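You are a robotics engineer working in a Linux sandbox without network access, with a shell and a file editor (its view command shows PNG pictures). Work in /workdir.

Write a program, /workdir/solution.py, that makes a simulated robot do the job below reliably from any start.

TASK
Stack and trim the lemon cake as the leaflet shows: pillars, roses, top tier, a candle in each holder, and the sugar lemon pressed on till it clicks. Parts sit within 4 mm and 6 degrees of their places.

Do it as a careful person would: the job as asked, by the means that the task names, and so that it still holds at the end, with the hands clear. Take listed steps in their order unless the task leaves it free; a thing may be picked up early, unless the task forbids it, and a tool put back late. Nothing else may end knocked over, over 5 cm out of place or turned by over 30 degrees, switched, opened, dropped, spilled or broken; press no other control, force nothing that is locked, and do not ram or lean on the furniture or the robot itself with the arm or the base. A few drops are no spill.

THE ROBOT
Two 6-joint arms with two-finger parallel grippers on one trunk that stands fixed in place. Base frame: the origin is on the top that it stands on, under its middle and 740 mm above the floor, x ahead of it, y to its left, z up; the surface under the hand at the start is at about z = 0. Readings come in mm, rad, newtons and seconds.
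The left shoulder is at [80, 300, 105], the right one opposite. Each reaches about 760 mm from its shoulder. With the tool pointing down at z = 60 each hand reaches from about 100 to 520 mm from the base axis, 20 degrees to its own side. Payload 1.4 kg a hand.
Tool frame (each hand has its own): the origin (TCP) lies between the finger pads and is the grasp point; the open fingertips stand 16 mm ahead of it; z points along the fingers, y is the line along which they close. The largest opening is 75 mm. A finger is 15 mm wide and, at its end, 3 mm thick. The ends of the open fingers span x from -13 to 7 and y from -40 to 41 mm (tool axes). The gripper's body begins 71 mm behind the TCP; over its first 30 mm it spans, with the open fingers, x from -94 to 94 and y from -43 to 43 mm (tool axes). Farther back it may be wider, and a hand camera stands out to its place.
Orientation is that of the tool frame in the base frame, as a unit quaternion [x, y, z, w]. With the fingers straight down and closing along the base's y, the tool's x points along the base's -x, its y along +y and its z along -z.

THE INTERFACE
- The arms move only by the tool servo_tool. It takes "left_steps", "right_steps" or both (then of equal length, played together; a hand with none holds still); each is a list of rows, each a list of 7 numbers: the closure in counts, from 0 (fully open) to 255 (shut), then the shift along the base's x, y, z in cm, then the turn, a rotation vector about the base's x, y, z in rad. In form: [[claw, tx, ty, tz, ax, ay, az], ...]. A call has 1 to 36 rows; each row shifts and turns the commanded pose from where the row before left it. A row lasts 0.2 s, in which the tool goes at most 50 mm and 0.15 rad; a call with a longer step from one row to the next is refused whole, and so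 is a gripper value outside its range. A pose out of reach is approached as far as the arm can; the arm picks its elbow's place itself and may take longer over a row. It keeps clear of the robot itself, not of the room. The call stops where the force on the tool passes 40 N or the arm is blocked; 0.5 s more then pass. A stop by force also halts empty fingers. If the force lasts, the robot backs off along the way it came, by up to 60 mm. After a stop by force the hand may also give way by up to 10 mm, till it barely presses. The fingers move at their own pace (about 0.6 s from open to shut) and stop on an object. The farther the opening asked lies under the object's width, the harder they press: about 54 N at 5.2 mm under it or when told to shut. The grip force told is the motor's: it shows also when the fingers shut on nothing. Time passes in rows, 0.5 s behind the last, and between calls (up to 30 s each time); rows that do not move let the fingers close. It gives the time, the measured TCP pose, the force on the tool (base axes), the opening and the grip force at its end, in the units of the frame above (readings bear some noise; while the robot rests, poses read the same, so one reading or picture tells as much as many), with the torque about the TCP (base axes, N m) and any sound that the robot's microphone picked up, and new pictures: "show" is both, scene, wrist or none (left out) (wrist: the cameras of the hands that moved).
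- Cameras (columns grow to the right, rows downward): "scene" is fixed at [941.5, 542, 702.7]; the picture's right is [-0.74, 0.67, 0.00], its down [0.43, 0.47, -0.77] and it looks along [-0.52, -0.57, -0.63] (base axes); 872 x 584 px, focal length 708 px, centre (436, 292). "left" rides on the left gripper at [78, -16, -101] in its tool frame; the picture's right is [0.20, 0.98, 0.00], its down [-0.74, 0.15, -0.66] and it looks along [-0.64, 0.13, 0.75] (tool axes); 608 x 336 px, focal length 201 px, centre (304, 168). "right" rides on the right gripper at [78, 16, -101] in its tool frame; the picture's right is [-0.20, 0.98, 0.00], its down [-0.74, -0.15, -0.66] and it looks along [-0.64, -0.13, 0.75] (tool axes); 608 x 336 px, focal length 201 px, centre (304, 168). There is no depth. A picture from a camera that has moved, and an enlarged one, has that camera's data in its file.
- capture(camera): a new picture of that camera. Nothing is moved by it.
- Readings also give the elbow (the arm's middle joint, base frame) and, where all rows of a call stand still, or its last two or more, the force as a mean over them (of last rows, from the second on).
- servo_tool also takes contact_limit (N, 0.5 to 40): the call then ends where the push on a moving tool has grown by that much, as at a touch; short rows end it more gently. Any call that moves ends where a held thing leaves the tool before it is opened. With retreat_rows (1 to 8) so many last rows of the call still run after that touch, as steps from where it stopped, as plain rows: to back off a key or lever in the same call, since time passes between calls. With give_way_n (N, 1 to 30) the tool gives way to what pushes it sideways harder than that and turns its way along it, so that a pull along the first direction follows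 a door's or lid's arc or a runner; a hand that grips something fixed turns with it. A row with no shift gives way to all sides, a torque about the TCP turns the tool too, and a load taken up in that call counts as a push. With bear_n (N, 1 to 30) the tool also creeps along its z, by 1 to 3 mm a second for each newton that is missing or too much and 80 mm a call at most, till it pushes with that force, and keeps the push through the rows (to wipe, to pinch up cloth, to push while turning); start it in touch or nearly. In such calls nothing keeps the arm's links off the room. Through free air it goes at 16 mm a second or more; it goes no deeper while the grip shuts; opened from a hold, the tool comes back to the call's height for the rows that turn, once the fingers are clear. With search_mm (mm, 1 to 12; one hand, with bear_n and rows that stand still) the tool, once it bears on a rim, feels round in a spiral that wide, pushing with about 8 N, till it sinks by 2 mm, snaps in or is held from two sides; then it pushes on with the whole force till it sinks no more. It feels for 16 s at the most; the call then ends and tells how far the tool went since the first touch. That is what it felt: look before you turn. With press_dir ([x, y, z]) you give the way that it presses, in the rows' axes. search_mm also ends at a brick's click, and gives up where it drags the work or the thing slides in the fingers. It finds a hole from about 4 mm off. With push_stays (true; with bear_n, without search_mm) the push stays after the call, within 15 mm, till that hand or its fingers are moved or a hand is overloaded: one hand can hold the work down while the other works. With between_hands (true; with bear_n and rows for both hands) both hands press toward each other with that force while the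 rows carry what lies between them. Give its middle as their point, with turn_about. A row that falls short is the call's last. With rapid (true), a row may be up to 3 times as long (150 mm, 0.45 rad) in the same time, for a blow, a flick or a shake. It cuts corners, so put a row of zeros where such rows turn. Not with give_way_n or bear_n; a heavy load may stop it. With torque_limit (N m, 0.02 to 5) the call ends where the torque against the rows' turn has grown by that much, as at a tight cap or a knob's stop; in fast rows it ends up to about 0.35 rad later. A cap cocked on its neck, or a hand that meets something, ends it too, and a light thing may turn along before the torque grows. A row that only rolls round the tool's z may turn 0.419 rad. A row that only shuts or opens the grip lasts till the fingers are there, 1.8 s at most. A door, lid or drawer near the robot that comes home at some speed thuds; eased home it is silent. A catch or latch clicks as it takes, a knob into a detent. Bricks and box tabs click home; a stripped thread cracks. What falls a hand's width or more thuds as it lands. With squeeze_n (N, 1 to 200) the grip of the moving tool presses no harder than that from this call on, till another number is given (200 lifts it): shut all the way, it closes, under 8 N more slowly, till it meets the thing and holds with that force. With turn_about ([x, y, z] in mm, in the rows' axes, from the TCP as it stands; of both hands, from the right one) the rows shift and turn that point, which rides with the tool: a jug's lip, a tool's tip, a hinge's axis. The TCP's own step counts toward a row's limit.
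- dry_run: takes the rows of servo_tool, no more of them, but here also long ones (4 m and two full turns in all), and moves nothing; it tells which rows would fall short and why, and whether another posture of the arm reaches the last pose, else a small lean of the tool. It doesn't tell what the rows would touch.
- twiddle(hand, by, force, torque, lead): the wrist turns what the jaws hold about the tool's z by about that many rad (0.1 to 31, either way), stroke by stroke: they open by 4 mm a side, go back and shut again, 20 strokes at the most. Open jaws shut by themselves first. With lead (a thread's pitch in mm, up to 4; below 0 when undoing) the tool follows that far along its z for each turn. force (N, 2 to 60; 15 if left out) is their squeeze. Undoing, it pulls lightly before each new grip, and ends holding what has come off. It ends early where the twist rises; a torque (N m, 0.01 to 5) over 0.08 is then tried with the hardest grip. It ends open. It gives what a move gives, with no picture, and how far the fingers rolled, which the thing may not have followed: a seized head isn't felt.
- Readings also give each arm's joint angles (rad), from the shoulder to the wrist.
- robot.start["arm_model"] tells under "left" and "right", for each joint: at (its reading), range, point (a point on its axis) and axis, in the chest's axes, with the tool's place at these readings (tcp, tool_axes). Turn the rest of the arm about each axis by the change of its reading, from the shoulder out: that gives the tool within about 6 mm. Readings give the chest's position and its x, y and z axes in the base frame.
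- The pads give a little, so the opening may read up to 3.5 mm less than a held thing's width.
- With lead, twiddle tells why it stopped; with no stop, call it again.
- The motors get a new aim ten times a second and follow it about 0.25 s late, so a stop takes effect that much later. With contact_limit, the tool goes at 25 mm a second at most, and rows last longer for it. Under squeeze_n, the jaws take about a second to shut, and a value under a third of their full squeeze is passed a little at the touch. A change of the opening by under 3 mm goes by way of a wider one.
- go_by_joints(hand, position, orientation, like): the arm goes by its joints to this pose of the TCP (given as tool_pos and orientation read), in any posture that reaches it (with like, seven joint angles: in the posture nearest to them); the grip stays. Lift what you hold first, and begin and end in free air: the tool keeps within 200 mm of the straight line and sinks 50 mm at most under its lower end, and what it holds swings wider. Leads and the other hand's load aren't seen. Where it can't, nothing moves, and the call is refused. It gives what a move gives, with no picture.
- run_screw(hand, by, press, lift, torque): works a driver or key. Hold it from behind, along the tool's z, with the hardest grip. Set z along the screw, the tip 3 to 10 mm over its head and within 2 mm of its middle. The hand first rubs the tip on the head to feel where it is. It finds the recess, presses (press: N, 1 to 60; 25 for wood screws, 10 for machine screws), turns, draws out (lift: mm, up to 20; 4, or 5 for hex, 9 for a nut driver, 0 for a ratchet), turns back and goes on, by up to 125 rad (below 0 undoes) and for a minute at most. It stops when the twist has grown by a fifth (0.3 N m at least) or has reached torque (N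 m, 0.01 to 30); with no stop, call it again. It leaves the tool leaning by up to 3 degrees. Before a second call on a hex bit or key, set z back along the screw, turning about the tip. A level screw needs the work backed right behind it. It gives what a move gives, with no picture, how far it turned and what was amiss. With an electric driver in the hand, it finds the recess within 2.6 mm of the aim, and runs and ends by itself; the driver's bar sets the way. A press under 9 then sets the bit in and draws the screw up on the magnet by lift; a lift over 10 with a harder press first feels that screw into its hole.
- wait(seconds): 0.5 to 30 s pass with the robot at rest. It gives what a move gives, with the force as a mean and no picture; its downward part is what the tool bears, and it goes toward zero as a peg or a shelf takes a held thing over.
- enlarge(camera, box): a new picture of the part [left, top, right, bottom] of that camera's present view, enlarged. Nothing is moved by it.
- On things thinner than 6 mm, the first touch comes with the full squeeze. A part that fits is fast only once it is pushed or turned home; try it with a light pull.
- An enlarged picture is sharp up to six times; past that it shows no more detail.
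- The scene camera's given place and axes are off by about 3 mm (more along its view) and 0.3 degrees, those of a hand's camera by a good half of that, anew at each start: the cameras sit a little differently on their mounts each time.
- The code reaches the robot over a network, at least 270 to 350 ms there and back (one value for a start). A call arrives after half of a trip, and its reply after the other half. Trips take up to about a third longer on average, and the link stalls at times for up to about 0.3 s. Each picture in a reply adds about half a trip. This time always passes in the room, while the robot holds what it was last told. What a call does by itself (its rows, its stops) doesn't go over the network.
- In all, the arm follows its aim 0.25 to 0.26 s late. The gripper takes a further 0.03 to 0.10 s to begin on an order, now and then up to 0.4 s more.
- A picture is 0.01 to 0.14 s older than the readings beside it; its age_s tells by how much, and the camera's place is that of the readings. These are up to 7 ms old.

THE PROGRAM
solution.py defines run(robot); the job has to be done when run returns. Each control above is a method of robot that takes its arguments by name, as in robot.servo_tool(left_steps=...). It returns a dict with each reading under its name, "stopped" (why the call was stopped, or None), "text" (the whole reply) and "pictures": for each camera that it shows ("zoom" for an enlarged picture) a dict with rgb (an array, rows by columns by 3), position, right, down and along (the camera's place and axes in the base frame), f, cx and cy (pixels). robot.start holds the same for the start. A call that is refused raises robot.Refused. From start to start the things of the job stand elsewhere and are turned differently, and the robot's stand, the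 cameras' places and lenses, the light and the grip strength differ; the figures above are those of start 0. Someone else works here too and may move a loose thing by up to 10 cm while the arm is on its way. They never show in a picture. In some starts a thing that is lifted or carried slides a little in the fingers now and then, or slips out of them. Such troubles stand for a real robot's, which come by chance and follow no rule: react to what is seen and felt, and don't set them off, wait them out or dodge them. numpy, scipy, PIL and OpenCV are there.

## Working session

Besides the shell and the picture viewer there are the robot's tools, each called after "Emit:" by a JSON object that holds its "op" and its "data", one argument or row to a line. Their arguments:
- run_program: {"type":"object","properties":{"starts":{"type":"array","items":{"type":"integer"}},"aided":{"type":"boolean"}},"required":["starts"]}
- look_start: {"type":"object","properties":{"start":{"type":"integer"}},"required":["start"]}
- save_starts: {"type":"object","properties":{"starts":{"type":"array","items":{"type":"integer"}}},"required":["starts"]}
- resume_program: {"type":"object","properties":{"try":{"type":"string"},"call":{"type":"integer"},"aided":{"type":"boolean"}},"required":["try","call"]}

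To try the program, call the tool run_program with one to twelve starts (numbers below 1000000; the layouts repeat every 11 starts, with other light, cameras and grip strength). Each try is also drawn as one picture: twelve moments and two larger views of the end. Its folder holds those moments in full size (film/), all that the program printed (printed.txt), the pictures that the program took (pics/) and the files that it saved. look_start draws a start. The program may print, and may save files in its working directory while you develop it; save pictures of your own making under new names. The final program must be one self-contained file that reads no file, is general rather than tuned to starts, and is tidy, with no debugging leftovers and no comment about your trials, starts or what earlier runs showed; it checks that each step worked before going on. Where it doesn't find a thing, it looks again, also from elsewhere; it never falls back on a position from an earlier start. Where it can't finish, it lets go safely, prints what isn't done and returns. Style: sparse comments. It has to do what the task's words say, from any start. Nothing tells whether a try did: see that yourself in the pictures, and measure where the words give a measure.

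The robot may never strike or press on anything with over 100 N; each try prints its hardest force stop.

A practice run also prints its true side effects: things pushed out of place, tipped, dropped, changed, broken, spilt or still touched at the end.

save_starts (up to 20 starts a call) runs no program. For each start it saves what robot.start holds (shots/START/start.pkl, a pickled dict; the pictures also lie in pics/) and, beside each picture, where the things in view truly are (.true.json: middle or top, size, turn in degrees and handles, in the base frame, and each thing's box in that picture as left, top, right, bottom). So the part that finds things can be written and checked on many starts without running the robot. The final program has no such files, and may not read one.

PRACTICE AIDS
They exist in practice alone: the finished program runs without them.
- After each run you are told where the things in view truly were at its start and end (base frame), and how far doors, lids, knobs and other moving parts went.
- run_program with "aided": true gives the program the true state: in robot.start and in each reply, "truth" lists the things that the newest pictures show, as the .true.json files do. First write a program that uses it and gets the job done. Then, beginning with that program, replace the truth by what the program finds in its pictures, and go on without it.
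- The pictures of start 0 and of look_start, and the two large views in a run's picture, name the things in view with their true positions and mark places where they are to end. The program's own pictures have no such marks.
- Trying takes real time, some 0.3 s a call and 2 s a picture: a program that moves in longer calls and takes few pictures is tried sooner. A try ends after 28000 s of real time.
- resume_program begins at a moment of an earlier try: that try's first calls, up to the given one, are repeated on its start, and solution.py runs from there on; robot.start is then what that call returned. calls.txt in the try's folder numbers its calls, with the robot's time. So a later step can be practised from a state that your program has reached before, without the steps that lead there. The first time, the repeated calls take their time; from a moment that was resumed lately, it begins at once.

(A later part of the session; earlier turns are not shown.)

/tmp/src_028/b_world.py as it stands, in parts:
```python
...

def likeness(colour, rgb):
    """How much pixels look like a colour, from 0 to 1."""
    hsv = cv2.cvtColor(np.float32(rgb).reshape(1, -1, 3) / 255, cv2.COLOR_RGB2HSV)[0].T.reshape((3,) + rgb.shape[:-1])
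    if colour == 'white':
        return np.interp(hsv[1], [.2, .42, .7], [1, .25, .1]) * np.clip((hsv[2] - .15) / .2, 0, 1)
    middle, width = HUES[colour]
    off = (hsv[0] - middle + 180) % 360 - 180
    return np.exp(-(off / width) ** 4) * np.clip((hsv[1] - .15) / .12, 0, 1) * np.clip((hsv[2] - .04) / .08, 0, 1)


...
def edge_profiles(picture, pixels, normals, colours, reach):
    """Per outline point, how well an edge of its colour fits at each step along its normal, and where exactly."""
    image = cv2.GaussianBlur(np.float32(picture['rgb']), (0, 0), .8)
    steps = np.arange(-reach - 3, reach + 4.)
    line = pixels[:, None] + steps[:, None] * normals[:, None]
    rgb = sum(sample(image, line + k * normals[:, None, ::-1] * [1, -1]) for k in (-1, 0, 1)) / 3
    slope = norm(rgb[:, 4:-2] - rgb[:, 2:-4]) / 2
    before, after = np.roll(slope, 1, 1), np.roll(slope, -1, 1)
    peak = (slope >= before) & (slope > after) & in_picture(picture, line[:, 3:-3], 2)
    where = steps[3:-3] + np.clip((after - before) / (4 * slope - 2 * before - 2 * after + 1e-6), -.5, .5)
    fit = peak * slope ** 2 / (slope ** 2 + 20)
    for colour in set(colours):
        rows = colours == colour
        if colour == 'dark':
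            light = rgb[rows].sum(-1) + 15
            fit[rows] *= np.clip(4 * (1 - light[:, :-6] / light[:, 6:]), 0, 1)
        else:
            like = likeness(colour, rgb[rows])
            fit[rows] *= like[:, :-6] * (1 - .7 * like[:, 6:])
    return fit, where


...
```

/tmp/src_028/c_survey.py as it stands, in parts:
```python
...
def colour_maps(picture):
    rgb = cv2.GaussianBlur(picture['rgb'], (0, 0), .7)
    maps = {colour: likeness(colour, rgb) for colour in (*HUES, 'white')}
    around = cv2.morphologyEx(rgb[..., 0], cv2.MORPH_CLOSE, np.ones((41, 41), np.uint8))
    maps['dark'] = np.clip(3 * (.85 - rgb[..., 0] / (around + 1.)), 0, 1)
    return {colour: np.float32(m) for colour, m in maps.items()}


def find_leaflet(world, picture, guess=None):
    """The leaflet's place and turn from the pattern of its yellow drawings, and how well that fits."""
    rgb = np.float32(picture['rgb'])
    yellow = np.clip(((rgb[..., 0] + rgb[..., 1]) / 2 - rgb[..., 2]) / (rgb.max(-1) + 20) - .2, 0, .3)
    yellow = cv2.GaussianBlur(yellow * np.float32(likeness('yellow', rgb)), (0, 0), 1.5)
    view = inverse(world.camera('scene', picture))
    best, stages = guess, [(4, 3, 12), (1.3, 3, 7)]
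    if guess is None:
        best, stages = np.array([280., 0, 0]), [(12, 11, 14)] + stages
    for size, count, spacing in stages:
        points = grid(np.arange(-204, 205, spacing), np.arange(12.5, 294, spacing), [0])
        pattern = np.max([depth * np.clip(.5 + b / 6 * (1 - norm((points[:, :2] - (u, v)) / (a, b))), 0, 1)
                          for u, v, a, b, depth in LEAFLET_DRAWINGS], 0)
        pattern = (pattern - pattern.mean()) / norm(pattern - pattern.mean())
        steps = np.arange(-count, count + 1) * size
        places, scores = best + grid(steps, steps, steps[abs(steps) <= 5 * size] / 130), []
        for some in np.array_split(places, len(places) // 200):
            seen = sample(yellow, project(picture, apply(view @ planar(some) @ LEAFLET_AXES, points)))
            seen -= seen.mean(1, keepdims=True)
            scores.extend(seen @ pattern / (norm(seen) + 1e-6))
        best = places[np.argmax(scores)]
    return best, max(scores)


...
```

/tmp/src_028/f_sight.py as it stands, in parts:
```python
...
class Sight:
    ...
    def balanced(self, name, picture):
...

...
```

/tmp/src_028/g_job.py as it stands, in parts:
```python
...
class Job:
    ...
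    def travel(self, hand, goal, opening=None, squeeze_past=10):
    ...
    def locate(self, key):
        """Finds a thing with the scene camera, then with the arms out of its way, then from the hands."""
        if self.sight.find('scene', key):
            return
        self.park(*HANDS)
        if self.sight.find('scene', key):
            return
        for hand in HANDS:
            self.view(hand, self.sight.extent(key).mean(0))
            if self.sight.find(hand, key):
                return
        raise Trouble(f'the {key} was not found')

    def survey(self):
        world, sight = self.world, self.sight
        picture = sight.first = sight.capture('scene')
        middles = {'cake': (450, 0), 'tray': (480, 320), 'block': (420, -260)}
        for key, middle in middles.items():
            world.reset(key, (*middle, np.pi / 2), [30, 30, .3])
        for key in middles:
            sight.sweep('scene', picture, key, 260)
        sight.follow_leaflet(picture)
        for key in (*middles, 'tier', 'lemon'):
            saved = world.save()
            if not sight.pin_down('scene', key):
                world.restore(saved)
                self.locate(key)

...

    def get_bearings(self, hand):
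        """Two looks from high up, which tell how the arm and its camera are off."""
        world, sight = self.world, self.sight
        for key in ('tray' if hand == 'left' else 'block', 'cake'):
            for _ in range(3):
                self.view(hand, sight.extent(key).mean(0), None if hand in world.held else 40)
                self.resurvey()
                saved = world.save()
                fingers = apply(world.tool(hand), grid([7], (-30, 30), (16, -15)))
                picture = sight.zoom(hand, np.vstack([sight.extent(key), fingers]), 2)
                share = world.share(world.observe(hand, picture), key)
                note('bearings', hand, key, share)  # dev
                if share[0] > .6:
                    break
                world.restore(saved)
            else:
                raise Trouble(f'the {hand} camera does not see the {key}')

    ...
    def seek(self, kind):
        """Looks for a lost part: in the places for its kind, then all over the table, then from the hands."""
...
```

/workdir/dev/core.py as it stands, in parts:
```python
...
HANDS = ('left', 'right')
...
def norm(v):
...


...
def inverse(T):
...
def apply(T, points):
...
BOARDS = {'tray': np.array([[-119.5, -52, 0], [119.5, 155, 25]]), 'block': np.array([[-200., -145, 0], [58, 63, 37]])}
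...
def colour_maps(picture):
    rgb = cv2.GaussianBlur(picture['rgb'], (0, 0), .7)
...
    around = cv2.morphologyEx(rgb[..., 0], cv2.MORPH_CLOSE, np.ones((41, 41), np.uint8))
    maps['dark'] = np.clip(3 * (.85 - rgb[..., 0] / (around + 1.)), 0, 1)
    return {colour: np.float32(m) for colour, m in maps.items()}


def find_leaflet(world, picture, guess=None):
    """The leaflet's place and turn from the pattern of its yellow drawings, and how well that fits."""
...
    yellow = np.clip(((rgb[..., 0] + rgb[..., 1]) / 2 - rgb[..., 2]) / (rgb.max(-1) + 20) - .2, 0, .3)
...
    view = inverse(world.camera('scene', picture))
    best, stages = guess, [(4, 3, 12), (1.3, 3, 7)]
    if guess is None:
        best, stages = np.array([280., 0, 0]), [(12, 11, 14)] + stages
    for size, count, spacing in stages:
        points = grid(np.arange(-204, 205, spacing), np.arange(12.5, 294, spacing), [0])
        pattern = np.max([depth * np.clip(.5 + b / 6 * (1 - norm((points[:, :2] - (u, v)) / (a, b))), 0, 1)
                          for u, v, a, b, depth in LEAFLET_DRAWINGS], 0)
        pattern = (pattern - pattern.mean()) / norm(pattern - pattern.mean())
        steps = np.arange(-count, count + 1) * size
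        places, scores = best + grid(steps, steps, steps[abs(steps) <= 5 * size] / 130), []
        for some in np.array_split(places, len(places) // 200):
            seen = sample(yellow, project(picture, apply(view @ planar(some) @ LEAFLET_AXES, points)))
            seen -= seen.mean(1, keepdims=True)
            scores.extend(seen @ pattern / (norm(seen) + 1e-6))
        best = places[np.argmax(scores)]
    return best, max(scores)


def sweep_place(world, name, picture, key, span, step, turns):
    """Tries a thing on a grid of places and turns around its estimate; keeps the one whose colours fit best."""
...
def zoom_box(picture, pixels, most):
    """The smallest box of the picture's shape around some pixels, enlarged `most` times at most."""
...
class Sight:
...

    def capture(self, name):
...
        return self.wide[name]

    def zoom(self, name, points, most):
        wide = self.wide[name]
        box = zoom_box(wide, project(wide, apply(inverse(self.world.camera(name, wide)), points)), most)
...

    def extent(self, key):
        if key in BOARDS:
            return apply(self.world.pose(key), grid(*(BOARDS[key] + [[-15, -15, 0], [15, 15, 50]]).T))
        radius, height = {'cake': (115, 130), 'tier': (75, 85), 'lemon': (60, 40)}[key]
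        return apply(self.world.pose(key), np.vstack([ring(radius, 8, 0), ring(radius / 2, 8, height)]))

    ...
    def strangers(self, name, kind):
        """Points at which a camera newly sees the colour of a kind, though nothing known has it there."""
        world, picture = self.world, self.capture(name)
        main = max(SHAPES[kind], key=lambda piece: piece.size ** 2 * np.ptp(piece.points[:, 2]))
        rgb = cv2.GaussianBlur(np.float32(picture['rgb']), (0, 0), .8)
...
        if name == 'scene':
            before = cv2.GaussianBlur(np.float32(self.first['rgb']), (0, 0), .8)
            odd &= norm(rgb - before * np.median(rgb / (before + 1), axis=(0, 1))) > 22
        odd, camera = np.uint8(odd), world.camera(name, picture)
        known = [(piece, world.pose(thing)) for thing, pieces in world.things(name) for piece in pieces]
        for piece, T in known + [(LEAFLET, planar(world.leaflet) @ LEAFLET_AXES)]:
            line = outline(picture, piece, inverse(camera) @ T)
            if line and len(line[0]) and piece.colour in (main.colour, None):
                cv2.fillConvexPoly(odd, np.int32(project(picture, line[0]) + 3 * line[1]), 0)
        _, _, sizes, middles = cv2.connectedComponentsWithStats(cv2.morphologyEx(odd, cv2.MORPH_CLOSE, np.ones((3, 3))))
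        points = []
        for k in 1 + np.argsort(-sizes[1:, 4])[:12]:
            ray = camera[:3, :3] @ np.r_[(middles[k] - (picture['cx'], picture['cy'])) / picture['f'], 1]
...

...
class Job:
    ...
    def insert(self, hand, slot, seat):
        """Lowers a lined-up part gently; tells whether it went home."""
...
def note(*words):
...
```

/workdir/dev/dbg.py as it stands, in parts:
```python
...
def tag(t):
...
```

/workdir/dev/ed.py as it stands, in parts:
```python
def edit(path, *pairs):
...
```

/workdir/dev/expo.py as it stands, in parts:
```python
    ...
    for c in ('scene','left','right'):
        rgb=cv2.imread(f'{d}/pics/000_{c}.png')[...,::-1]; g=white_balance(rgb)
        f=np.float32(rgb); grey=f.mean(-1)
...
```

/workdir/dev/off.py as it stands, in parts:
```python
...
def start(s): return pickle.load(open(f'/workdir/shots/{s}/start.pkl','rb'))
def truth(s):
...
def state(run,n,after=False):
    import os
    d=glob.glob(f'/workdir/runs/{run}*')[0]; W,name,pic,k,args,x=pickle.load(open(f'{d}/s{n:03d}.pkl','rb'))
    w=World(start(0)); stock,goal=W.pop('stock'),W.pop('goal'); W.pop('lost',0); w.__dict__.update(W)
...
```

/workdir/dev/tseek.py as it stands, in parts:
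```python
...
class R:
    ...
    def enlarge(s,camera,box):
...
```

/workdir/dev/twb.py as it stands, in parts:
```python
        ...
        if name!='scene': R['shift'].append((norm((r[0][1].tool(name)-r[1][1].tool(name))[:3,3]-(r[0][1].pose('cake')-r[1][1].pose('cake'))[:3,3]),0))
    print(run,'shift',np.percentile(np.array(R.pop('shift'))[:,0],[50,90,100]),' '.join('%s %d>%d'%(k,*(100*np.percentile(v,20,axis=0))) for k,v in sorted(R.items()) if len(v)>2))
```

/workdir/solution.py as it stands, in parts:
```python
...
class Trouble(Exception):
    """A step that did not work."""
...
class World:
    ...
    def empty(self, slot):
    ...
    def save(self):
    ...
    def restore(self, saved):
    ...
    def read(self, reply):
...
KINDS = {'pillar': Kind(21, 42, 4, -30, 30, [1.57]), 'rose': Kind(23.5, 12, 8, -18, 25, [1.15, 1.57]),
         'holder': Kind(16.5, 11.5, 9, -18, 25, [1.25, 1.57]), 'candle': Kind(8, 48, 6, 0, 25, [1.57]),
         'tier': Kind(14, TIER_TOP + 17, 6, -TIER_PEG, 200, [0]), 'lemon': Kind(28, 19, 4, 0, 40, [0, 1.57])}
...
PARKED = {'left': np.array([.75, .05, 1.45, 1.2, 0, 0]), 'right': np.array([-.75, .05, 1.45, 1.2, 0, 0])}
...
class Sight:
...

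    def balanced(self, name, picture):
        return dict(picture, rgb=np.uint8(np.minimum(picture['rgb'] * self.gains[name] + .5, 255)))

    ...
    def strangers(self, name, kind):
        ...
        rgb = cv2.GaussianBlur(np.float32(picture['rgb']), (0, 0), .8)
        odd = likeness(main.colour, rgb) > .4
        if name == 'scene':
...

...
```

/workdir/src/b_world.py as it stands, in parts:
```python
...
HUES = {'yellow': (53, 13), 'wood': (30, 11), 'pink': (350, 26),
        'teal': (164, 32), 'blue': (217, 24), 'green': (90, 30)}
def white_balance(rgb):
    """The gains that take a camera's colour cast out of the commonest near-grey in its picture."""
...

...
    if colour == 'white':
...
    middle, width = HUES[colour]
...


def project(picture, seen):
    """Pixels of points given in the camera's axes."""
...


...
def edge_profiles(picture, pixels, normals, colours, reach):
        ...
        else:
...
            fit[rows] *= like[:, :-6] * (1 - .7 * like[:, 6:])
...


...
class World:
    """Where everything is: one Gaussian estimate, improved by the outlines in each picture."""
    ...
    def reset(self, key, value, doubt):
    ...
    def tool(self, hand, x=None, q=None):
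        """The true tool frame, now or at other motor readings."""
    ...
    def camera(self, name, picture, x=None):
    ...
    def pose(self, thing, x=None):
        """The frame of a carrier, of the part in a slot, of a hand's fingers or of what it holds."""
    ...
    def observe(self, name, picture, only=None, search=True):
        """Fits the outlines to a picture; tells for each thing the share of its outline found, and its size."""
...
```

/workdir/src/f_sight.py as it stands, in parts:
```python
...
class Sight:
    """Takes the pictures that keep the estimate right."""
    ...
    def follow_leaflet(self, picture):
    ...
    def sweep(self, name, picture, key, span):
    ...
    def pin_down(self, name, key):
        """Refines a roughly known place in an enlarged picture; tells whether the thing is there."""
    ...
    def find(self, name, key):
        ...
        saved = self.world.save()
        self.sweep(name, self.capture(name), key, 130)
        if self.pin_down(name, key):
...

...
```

```bash
cd /workdir && cp dev/core.py dev/core_old.py && python - <<'E'
import sys; sys.path.insert(0,'dev')
from ed import edit
edit('src/b_world.py', (("def likeness(colour, rgb):", "def project("), '''def likeness(colour, rgb, gains):
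    """How much pixels look like a colour, from 0 to 1; a burnt-out channel may truly be any amount brighter."""
    burnt, rgb = np.clip((np.float32(rgb) - 244) / 8, 0, 1), np.float32(rgb * gains / 255)
    rgb += burnt * (rgb.max(-1, keepdims=True) - rgb)
    hue, saturation, value = cv2.cvtColor(rgb.reshape(1, -1, 3), cv2.COLOR_RGB2HSV)[0].T.reshape(3, *rgb.shape[:-1])
    if colour == 'white':
        return np.interp(saturation, [.2, .42, .7], [1, .25, .1]) * np.clip((value - .15) / .2, 0, 1)
    middle, width = HUES[colour]
    off = (hue - middle + 180) % 360 - 180
    if colour in ('yellow', 'wood'):
        off *= 1 - burnt[..., 0] * (off > 0) * (hue < 70)
        saturation = saturation * (1 + 3.5 * burnt[..., 0] * burnt[..., 1])
    return np.exp(-(off / width) ** 4) * np.clip((saturation - .15) / .12, 0, 1) * np.clip((value - .04) / .08, 0, 1)


'''),
("like = likeness(colour, rgb[rows])", "like = likeness(colour, rgb[rows], picture['gains'])"))
edit('src/c_survey.py', ("likeness(colour, rgb) for colour", "likeness(colour, rgb, picture['gains']) for colour"),
("""    rgb = np.float32(picture['rgb'])
    yellow = np.clip(((rgb[..., 0] + rgb[..., 1]) / 2 - rgb[..., 2]) / (rgb.max(-1) + 20) - .2, 0, .3)
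    yellow = cv2.GaussianBlur(yellow * np.float32(likeness('yellow', rgb)), (0, 0), 1.5)
""", """    rgb = picture['rgb'] * picture['gains']
    yellow = np.clip(((rgb[..., 0] + rgb[..., 1]) / 2 - rgb[..., 2]) / (rgb.max(-1) + 20) - .2, 0, .3)
    yellow = cv2.GaussianBlur(np.float32(yellow * likeness('yellow', picture['rgb'], picture['gains'])), (0, 0), 1.5)
"""))
edit('src/f_sight.py', (("    def balanced(self", "    def extent("), '''    def capture(self, name):
        self.wide[name] = dict(self.robot.capture(camera=name)['pictures'][name], gains=self.gains[name])
        return self.wide[name]

    def zoom(self, name, points, most):
        wide = self.wide[name]
        box = zoom_box(wide, project(wide, apply(inverse(self.world.camera(name, wide)), points)), most)
        return dict(self.robot.enlarge(camera=name, box=box)['pictures']['zoom'], gains=self.gains[name])

'''), ("odd = likeness(main.colour, rgb) > .4", "odd = likeness(main.colour, rgb, picture['gains']) > .4"))
E
bash dev/build.sh; cp /tmp/solution_028.py solution.py
cat > dev/tclip.py <<'E'
from off import *
import core,core_old,collections
new_like=core.likeness
def old_like(colour,rgb,gains): return core_old.likeness(colour,rgb)
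boost=float(sys.argv[1])
for run in sys.argv[2:]:
    d='/workdir/runs/'+run
    up=lambda im:np.uint8(np.minimum(im*boost+.5,255))
    gains={c:white_balance(up(cv2.imread(f'{d}/pics/000_{c}.png')[...,::-1])) for c in ('scene','left','right')}
    N=len(glob.glob(d+'/s*.pkl')); R=collections.defaultdict(list); shifts=[]
    for n in range(8,min(N,470),7):
        r=[]
        for new in (0,1):
            core.likeness=new_like if new else old_like
            w,name,pic,a=state(run,n); pic['gains']=gains[name]; pic['rgb']=up(pic['rgb'])
            if not new: pic['rgb']=np.uint8(np.minimum(pic['rgb']*gains[name]+.5,255))
            seen=w.observe(name,pic,search=name!='scene'); r.append((seen,w))
        ref=state(run,n,True)[0]
        for t in r[0][0]:
            k=t.kind if isinstance(t,Slot) else 'held' if isinstance(t,tuple) else t
            t2=next((u for u in r[1][0] if tag(u)==tag(t)),None)
            if t2 is not None and r[0][0][t][1]>20 and k not in HANDS: R[name[0].replace('l','w').replace('r','w')+':'+k].append((r[0][0][t][0],r[1][0][t2][0]))
        if name!='scene':
            key=min(('cake','tray','block'),key=lambda k:norm(ref.pose(k)[:2,3]-ref.tool(name)[:2,3]))
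            rel=lambda w:(inverse(w.pose(key))@w.tool(name))[:3,3]
            shifts.append([norm(rel(x[1])-rel(ref)) for x in r])
    print(run,'shift old/new',np.percentile(shifts,[50,90,100],axis=0).T.round(2).tolist(),'\n   ',' '.join('%s %d>%d'%(k,*(100*np.percentile(v,20,axis=0))) for k,v in sorted(R.items()) if len(v)>2),flush=True)
E
cd dev; (timeout 560 python tclip.py 1 027_start66 027_start74 027_start72 020_start57 > /tmp/c1.txt 2>&1 &  timeout 560 python tclip.py 1.37 027_start67 027_start74 027_start72 020_start60 > /tmp/c2.txt 2>&1; wait); cat /tmp/c1.txt; echo; cat /tmp/c2.txt
```

```text
027_start66 shift old/new [[0.01, 0.12, 0.43], [0.01, 0.14, 0.5]] 
    s:block 100>100 s:cake 97>97 s:candle 97>98 s:holder 65>65 s:pillar 96>96 s:rose 78>78 s:tier 98>98 s:tray 90>91 w:block 97>99 w:cake 98>98 w:candle 92>91 w:held 90>90 w:holder 83>83 w:lemon 100>97 w:pillar 90>90 w:rose 61>60 w:tier 82>82 w:tray 92>94
027_start74 shift old/new [[0.01, 0.11, 0.61], [0.02, 0.11, 0.61]] 
    s:block 93>93 s:cake 92>92 s:candle 97>97 s:holder 83>83 s:lemon 100>100 s:pillar 95>95 s:rose 76>75 s:tier 96>96 s:tray 96>96 w:block 91>92 w:cake 96>96 w:candle 96>96 w:held 90>90 w:holder 84>84 w:lemon 96>96 w:pillar 89>87 w:rose 69>70 w:tier 94>95 w:tray 93>93
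027_start72 shift old/new [[0.01, 0.05, 0.09], [0.01, 0.06, 0.24]] 
    s:block 97>97 s:cake 90>90 s:candle 97>97 s:holder 72>72 s:lemon 97>97 s:pillar 97>97 s:rose 77>77 s:tier 90>90 s:tray 90>90 w:block 93>95 w:cake 96>95 w:candle 96>96 w:held 85>86 w:holder 81>82 w:lemon 100>100 w:pillar 93>93 w:rose 64>65 w:tier 88>88 w:tray 92>92
020_start57 shift old/new [[0.02, 0.07, 0.49], [0.01, 0.06, 0.48]] 
    s:block 98>98 s:cake 89>89 s:candle 97>100 s:holder 76>76 s:lemon 97>97 s:pillar 97>97 s:rose 76>76 s:tier 87>87 s:tray 98>98 w:block 95>90 w:cake 97>97 w:candle 91>92 w:held 88>88 w:holder 77>77 w:lemon 95>95 w:pillar 90>89 w:rose 72>72 w:tier 89>86 w:tray 88>88

027_start67 shift old/new [[0.11, 0.41, 0.76], [0.09, 0.35, 0.71]] 
    s:block 69>97 s:cake 87>93 s:candle 99>97 s:holder 82>82 s:lemon 95>95 s:pillar 92>92 s:rose 76>76 s:tier 71>85 s:tray 67>97 w:block 27>100 w:cake 68>85 w:candle 92>93 w:held 84>83 w:holder 78>78 w:lemon 96>98 w:pillar 88>88 w:rose 72>72 w:tier 76>84 w:tray 47>55
027_start74 shift old/new [[0.14, 0.35, 1.61], [0.08, 0.37, 1.37]] 
    s:block 53>90 s:cake 61>89 s:candle 97>97 s:holder 83>83 s:lemon 76>73 s:pillar 76>90 s:rose 61>58 s:tier 56>65 s:tray 75>95 w:block 27>89 w:cake 75>96 w:candle 94>95 w:held 90>89 w:holder 80>80 w:lemon 92>94 w:pillar 83>85 w:rose 74>75 w:tier 64>73 w:tray 48>96
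027_start72 shift old/new [[0.13, 0.4, 1.77], [0.09, 0.33, 1.17]] 
    s:block 73>96 s:cake 58>87 s:candle 97>97 s:holder 72>72 s:lemon 91>91 s:pillar 95>95 s:rose 77>78 s:tier 67>92 s:tray 39>88 w:block 34>93 w:cake 68>95 w:candle 96>96 w:held 84>88 w:holder 81>82 w:lemon 95>96 w:pillar 83>91 w:rose 64>66 w:tier 69>85 w:tray 50>89
020_start60 shift old/new [[0.09, 0.24, 0.58], [0.06, 0.21, 0.37]] 
    s:block 68>94 s:cake 90>94 s:candle 97>97 s:holder 87>88 s:lemon 97>97 s:pillar 88>93 s:rose 77>77 s:tier 74>88 s:tray 73>95 w:block 33>88 w:cake 72>92 w:candle 92>95 w:held 88>90 w:holder 87>87 w:lemon 88>91 w:pillar 88>89 w:rose 74>74 w:tier 76>85 w:tray 49>79
```

```bash
cd /workdir; git status 2>/dev/null | head -1; diff <(cat /tmp/src_028/*.py) <(cat src/*.py) | head -80; cat dev/mock.py | head -80
```

```text
250,252c250,254
< def likeness(colour, rgb):
<     """How much pixels look like a colour, from 0 to 1."""
<     hsv = cv2.cvtColor(np.float32(rgb).reshape(1, -1, 3) / 255, cv2.COLOR_RGB2HSV)[0].T.reshape((3,) + rgb.shape[:-1])
---
> def likeness(colour, rgb, gains):
>     """How much pixels look like a colour, from 0 to 1; a burnt-out channel may truly be any amount brighter."""
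>     burnt, rgb = np.clip((np.float32(rgb) - 244) / 8, 0, 1), np.float32(rgb * gains / 255)
>     rgb += burnt * (rgb.max(-1, keepdims=True) - rgb)
>     hue, saturation, value = cv2.cvtColor(rgb.reshape(1, -1, 3), cv2.COLOR_RGB2HSV)[0].T.reshape(3, *rgb.shape[:-1])
254c256
<         return np.interp(hsv[1], [.2, .42, .7], [1, .25, .1]) * np.clip((hsv[2] - .15) / .2, 0, 1)
---
>         return np.interp(saturation, [.2, .42, .7], [1, .25, .1]) * np.clip((value - .15) / .2, 0, 1)
256,257c258,262
<     off = (hsv[0] - middle + 180) % 360 - 180
<     return np.exp(-(off / width) ** 4) * np.clip((hsv[1] - .15) / .12, 0, 1) * np.clip((hsv[2] - .04) / .08, 0, 1)
---
>     off = (hue - middle + 180) % 360 - 180
>     if colour in ('yellow', 'wood'):
>         off *= 1 - burnt[..., 0] * (off > 0) * (hue < 70)
>         saturation = saturation * (1 + 3.5 * burnt[..., 0] * burnt[..., 1])
>     return np.exp(-(off / width) ** 4) * np.clip((saturation - .15) / .12, 0, 1) * np.clip((value - .04) / .08, 0, 1)
322c327
<             like = likeness(colour, rgb[rows])
---
>             like = likeness(colour, rgb[rows], picture['gains'])
675c680
<     maps = {colour: likeness(colour, rgb) for colour in (*HUES, 'white')}
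---
>     maps = {colour: likeness(colour, rgb, picture['gains']) for colour in (*HUES, 'white')}
683c688
<     rgb = np.float32(picture['rgb'])
---
>     rgb = picture['rgb'] * picture['gains']
685c690
<     yellow = cv2.GaussianBlur(yellow * np.float32(likeness('yellow', rgb)), (0, 0), 1.5)
---
>     yellow = cv2.GaussianBlur(np.float32(yellow * likeness('yellow', picture['rgb'], picture['gains'])), (0, 0), 1.5)
1150,1152d1154
<     def balanced(self, name, picture):
<         return dict(picture, rgb=np.uint8(np.minimum(picture['rgb'] * self.gains[name] + .5, 255)))
< 
1154c1156
<         self.wide[name] = self.balanced(name, self.robot.capture(camera=name)['pictures'][name])
---
>         self.wide[name] = dict(self.robot.capture(camera=name)['pictures'][name], gains=self.gains[name])
1160c1162
<         return self.balanced(name, self.robot.enlarge(camera=name, box=box)['pictures']['zoom'])
---
>         return dict(self.robot.enlarge(camera=name, box=box)['pictures']['zoom'], gains=self.gains[name])
1305c1307
<         odd = likeness(main.colour, rgb) > .4
---
>         odd = likeness(main.colour, rgb, picture['gains']) > .4
# ideal robot without pictures: checks the logic of Job
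from off import *
import core
def pr(*w):
    if w[0]=='travel' and w[2]>4 or w[0] in ('ROUTE','TROUBLE','LOST','STRAY'): print(*[tag(x) if isinstance(x,Slot) else '%.1f'%x if isinstance(x,float) else x for x in w])
core.note=pr
class Robot:
    class Refused(Exception): pass
    def __init__(s,n):
        s.start=start(n); s.r={k:v for k,v in s.start.items() if k!='pictures'}; s.calls=0; s.drop=None
    def servo_tool(s,**k):
        s.calls+=1
        for h in HANDS:
            for row in k.get(h+'_steps',[]):
                s.r[h+'_tool_pos']=np.array(s.r[h+'_tool_pos'])+10*np.array(row[1:4])
                s.r[h+'_orientation']=(Rotation.from_rotvec(row[4:])*Rotation.from_quat(s.r[h+'_orientation'])).as_quat()
                s.r[h+'_grip_width']=75*(1-row[0]/255) if row[0]<255 else KINDS[s.kind].width-1.5
                if s.drop and s.drop(s,h): s.r[h+'_grip_width']=0
        return dict(s.r,stopped=None,text='heard: snap')
def job(n):
    R=Robot(n); J=R.job=Job(R); T=truth(n); w=J.world
    core.PLAY[:]=0
    def survey():
        for k in ('cake','tray','block'): w.reset(k,T[k],[1,1,.01])
        J.sight.follow_leaflet(R.start['pictures']['scene'])
    J.survey=survey; J.get_bearings=lambda h:None; S=J.sight
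    S.look=S.look_across=S.zoom=lambda *a:None; S.moved=lambda:[]; S.astray=lambda n,s:[]
    pick=J.pick
    def p(h,slot,*a): R.kind=slot.kind; return pick(h,slot,*a)
    J.pick=p
    return R,J
if __name__=='__main__':
    R,J=job(int(sys.argv[1])); t=time.time(); J.run(); print(R.calls,time.time()-t,[s.filled for k in J.world.goal.values() for s in k])
```

```bash
cd /workdir/dev && cat > tsurvey.py <<'E'
from off import *
import os
boost=float(sys.argv[1]); part=int(sys.argv[2]); parts=int(sys.argv[3])
ns=sorted(int(d) for d in os.listdir('/workdir/shots'))[part::parts]
bad=0; fits=[]
for n in ns:
    S=start(n); w=World(S); p=dict(S['pictures']['scene'])
    if n!=79: p['rgb']=np.uint8(np.minimum(p['rgb']*boost+.5,255))
    p['gains']=white_balance(p['rgb'])
    try: T=truth(n)
    except Exception as e: continue
    mid={'cake': (450, 0), 'tray': (480, 320), 'block': (420, -260)}
    for key,m in mid.items(): w.reset(key,(*m,np.pi/2),[30,30,.3])
    out=[]
    for key in mid:
        s=sweep_place(w,'scene',p,key,260,10,np.radians(np.arange(-40, 41, 10)) if key in BOARDS else [0])
        out.append((key,round(s,2),int(norm(w.x[w.at[key]][:2]-T[key][:2]))))
    place,fit=find_leaflet(w,p); fits.append(fit)
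    off=norm(place[:2]-[271,0])
    if n==79 or out[0][2]>22 or max(o[2] for o in out)>45 or off>55: print(n,out,place,round(fit,2),flush=True)
print('done',len(ns),np.percentile(fits,[0,5,50]))
E
(timeout 570 python tsurvey.py 1 0 2 > /tmp/s1.txt 2>&1 & timeout 570 python tsurvey.py 1 1 2 > /tmp/s2.txt 2>&1; wait); cat /tmp/s1.txt /tmp/s2.txt
```

```text
79 [('cake', np.float64(0.82), 9), ('tray', np.float64(0.54), 16), ('block', np.float64(0.48), 6)] [266.6   30.6    0.01] 0.86
1033 [('cake', np.float64(0.86), 26), ('tray', np.float64(0.7), 20), ('block', np.float64(0.56), 15)] [282.7    0.    -0.05] 0.81
done 60 [0.58 0.66 0.88]
1000 [('cake', np.float64(0.91), 28), ('tray', np.float64(0.73), 14), ('block', np.float64(0.7), 17)] [240.   -17.3   -0.03] 0.88
done 60 [0.58 0.66 0.87]
```

```bash
cd /workdir && python - <<'E'
import sys; sys.path.insert(0,'dev')
from ed import edit
edit('src/f_sight.py', ("self.sweep(name, self.capture(name), key, 130)", "self.sweep(name, self.capture(name), key, 160)"))
edit('src/g_job.py',
("""        raise Trouble(f'the {key} was not found')

""", """        if key not in KINDS:
            raise Trouble(f'the {key} was not found')
        self.world.empty(self.world.stock[key][0])
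        self.seek(key)

"""),
(("        middles = {'cake'", "    def get_bearings("), '''        middles = {'cake': (450, 0, np.pi / 2), 'tray': (480, 320, np.pi / 2), 'block': (420, -260, np.pi / 2)}
        for key, middle in middles.items():
            world.reset(key, middle, [30, 30, .3])
        for key in middles:
            sight.sweep('scene', picture, key, 260)
        sight.follow_leaflet(picture)
        for key in (*middles, 'tier', 'lemon'):
            saved = world.save()
            if not sight.pin_down('scene', key):
                world.restore(saved)
                world.x[world.at[key]] = middles.get(key, 0)
                self.locate(key)

    def resurvey(self):
        """Finds again whatever has been moved, and tells whether anything was; if not, the arms end where they were."""
        world, moved = self.world, self.sight.moved()
        poses, postures = [world.pose(key) for key in moved], dict(world.q)
        for key in moved:
            self.locate(key)
        if any(abs(inverse(T) @ world.pose(key) - np.eye(4)).max() > 2 for key, T in zip(moved, poses)):
            return True
        for hand in sorted(HANDS, key=lambda hand: norm(postures[hand] - PARKED[hand])):
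            if norm(world.q[hand] - postures[hand]) > .1:
                self.travel(hand, postures[hand])
        return False

'''))
E
sed -i "s/J.sight.follow_leaflet(R.start\['pictures'\]\['scene'\])/J.sight.follow_leaflet(dict(R.start['pictures']['scene'],gains=np.ones(3)))/" dev/mock.py
cat > dev/alarm.py <<'E'


# test of the false-alarm paths: the scene camera is made to miss a thing that has not moved
_moved, _find, _A = Sight.moved, Sight.find, {'n': 0, 'fail': 0}
def _mv2(self):
    r = _moved(self); _A['n'] += 1
    plan = {9: ('tray', 1), 18: ('cake', 2), 30: ('lemon', 2)}.get(_A['n'])
    if plan and not r:
        _A['fail'] = plan[1]; note('ALARM', *plan); return [plan[0]]
    return r
def _fd(self, name, key):
    if _A['fail'] and name == 'scene':
        _A['fail'] -= 1; return False
    return _find(self, name, key)
Sight.moved, Sight.find = _mv2, _fd
E
bash dev/mk.sh dev/alarm.py && python -c "import ast;ast.parse(open('solution.py').read())"; awk 'length>120 && !/# dev/{print FILENAME": "FNR}' src/*.py; cd dev; timeout 500 python mock.py 3 | tail -3
```

```text
ROUTE candle left 0.7 40.0 can@tr-27,128 can@ti0,34
ROUTE lemon right 4.6 60.0 lem@bl3,-100 lem@ti0,0
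290 60.294525384902954 [True, True, True, True, True, True, True, True, True, True, True, True, True, True, True, True, True, True, True, True]
```

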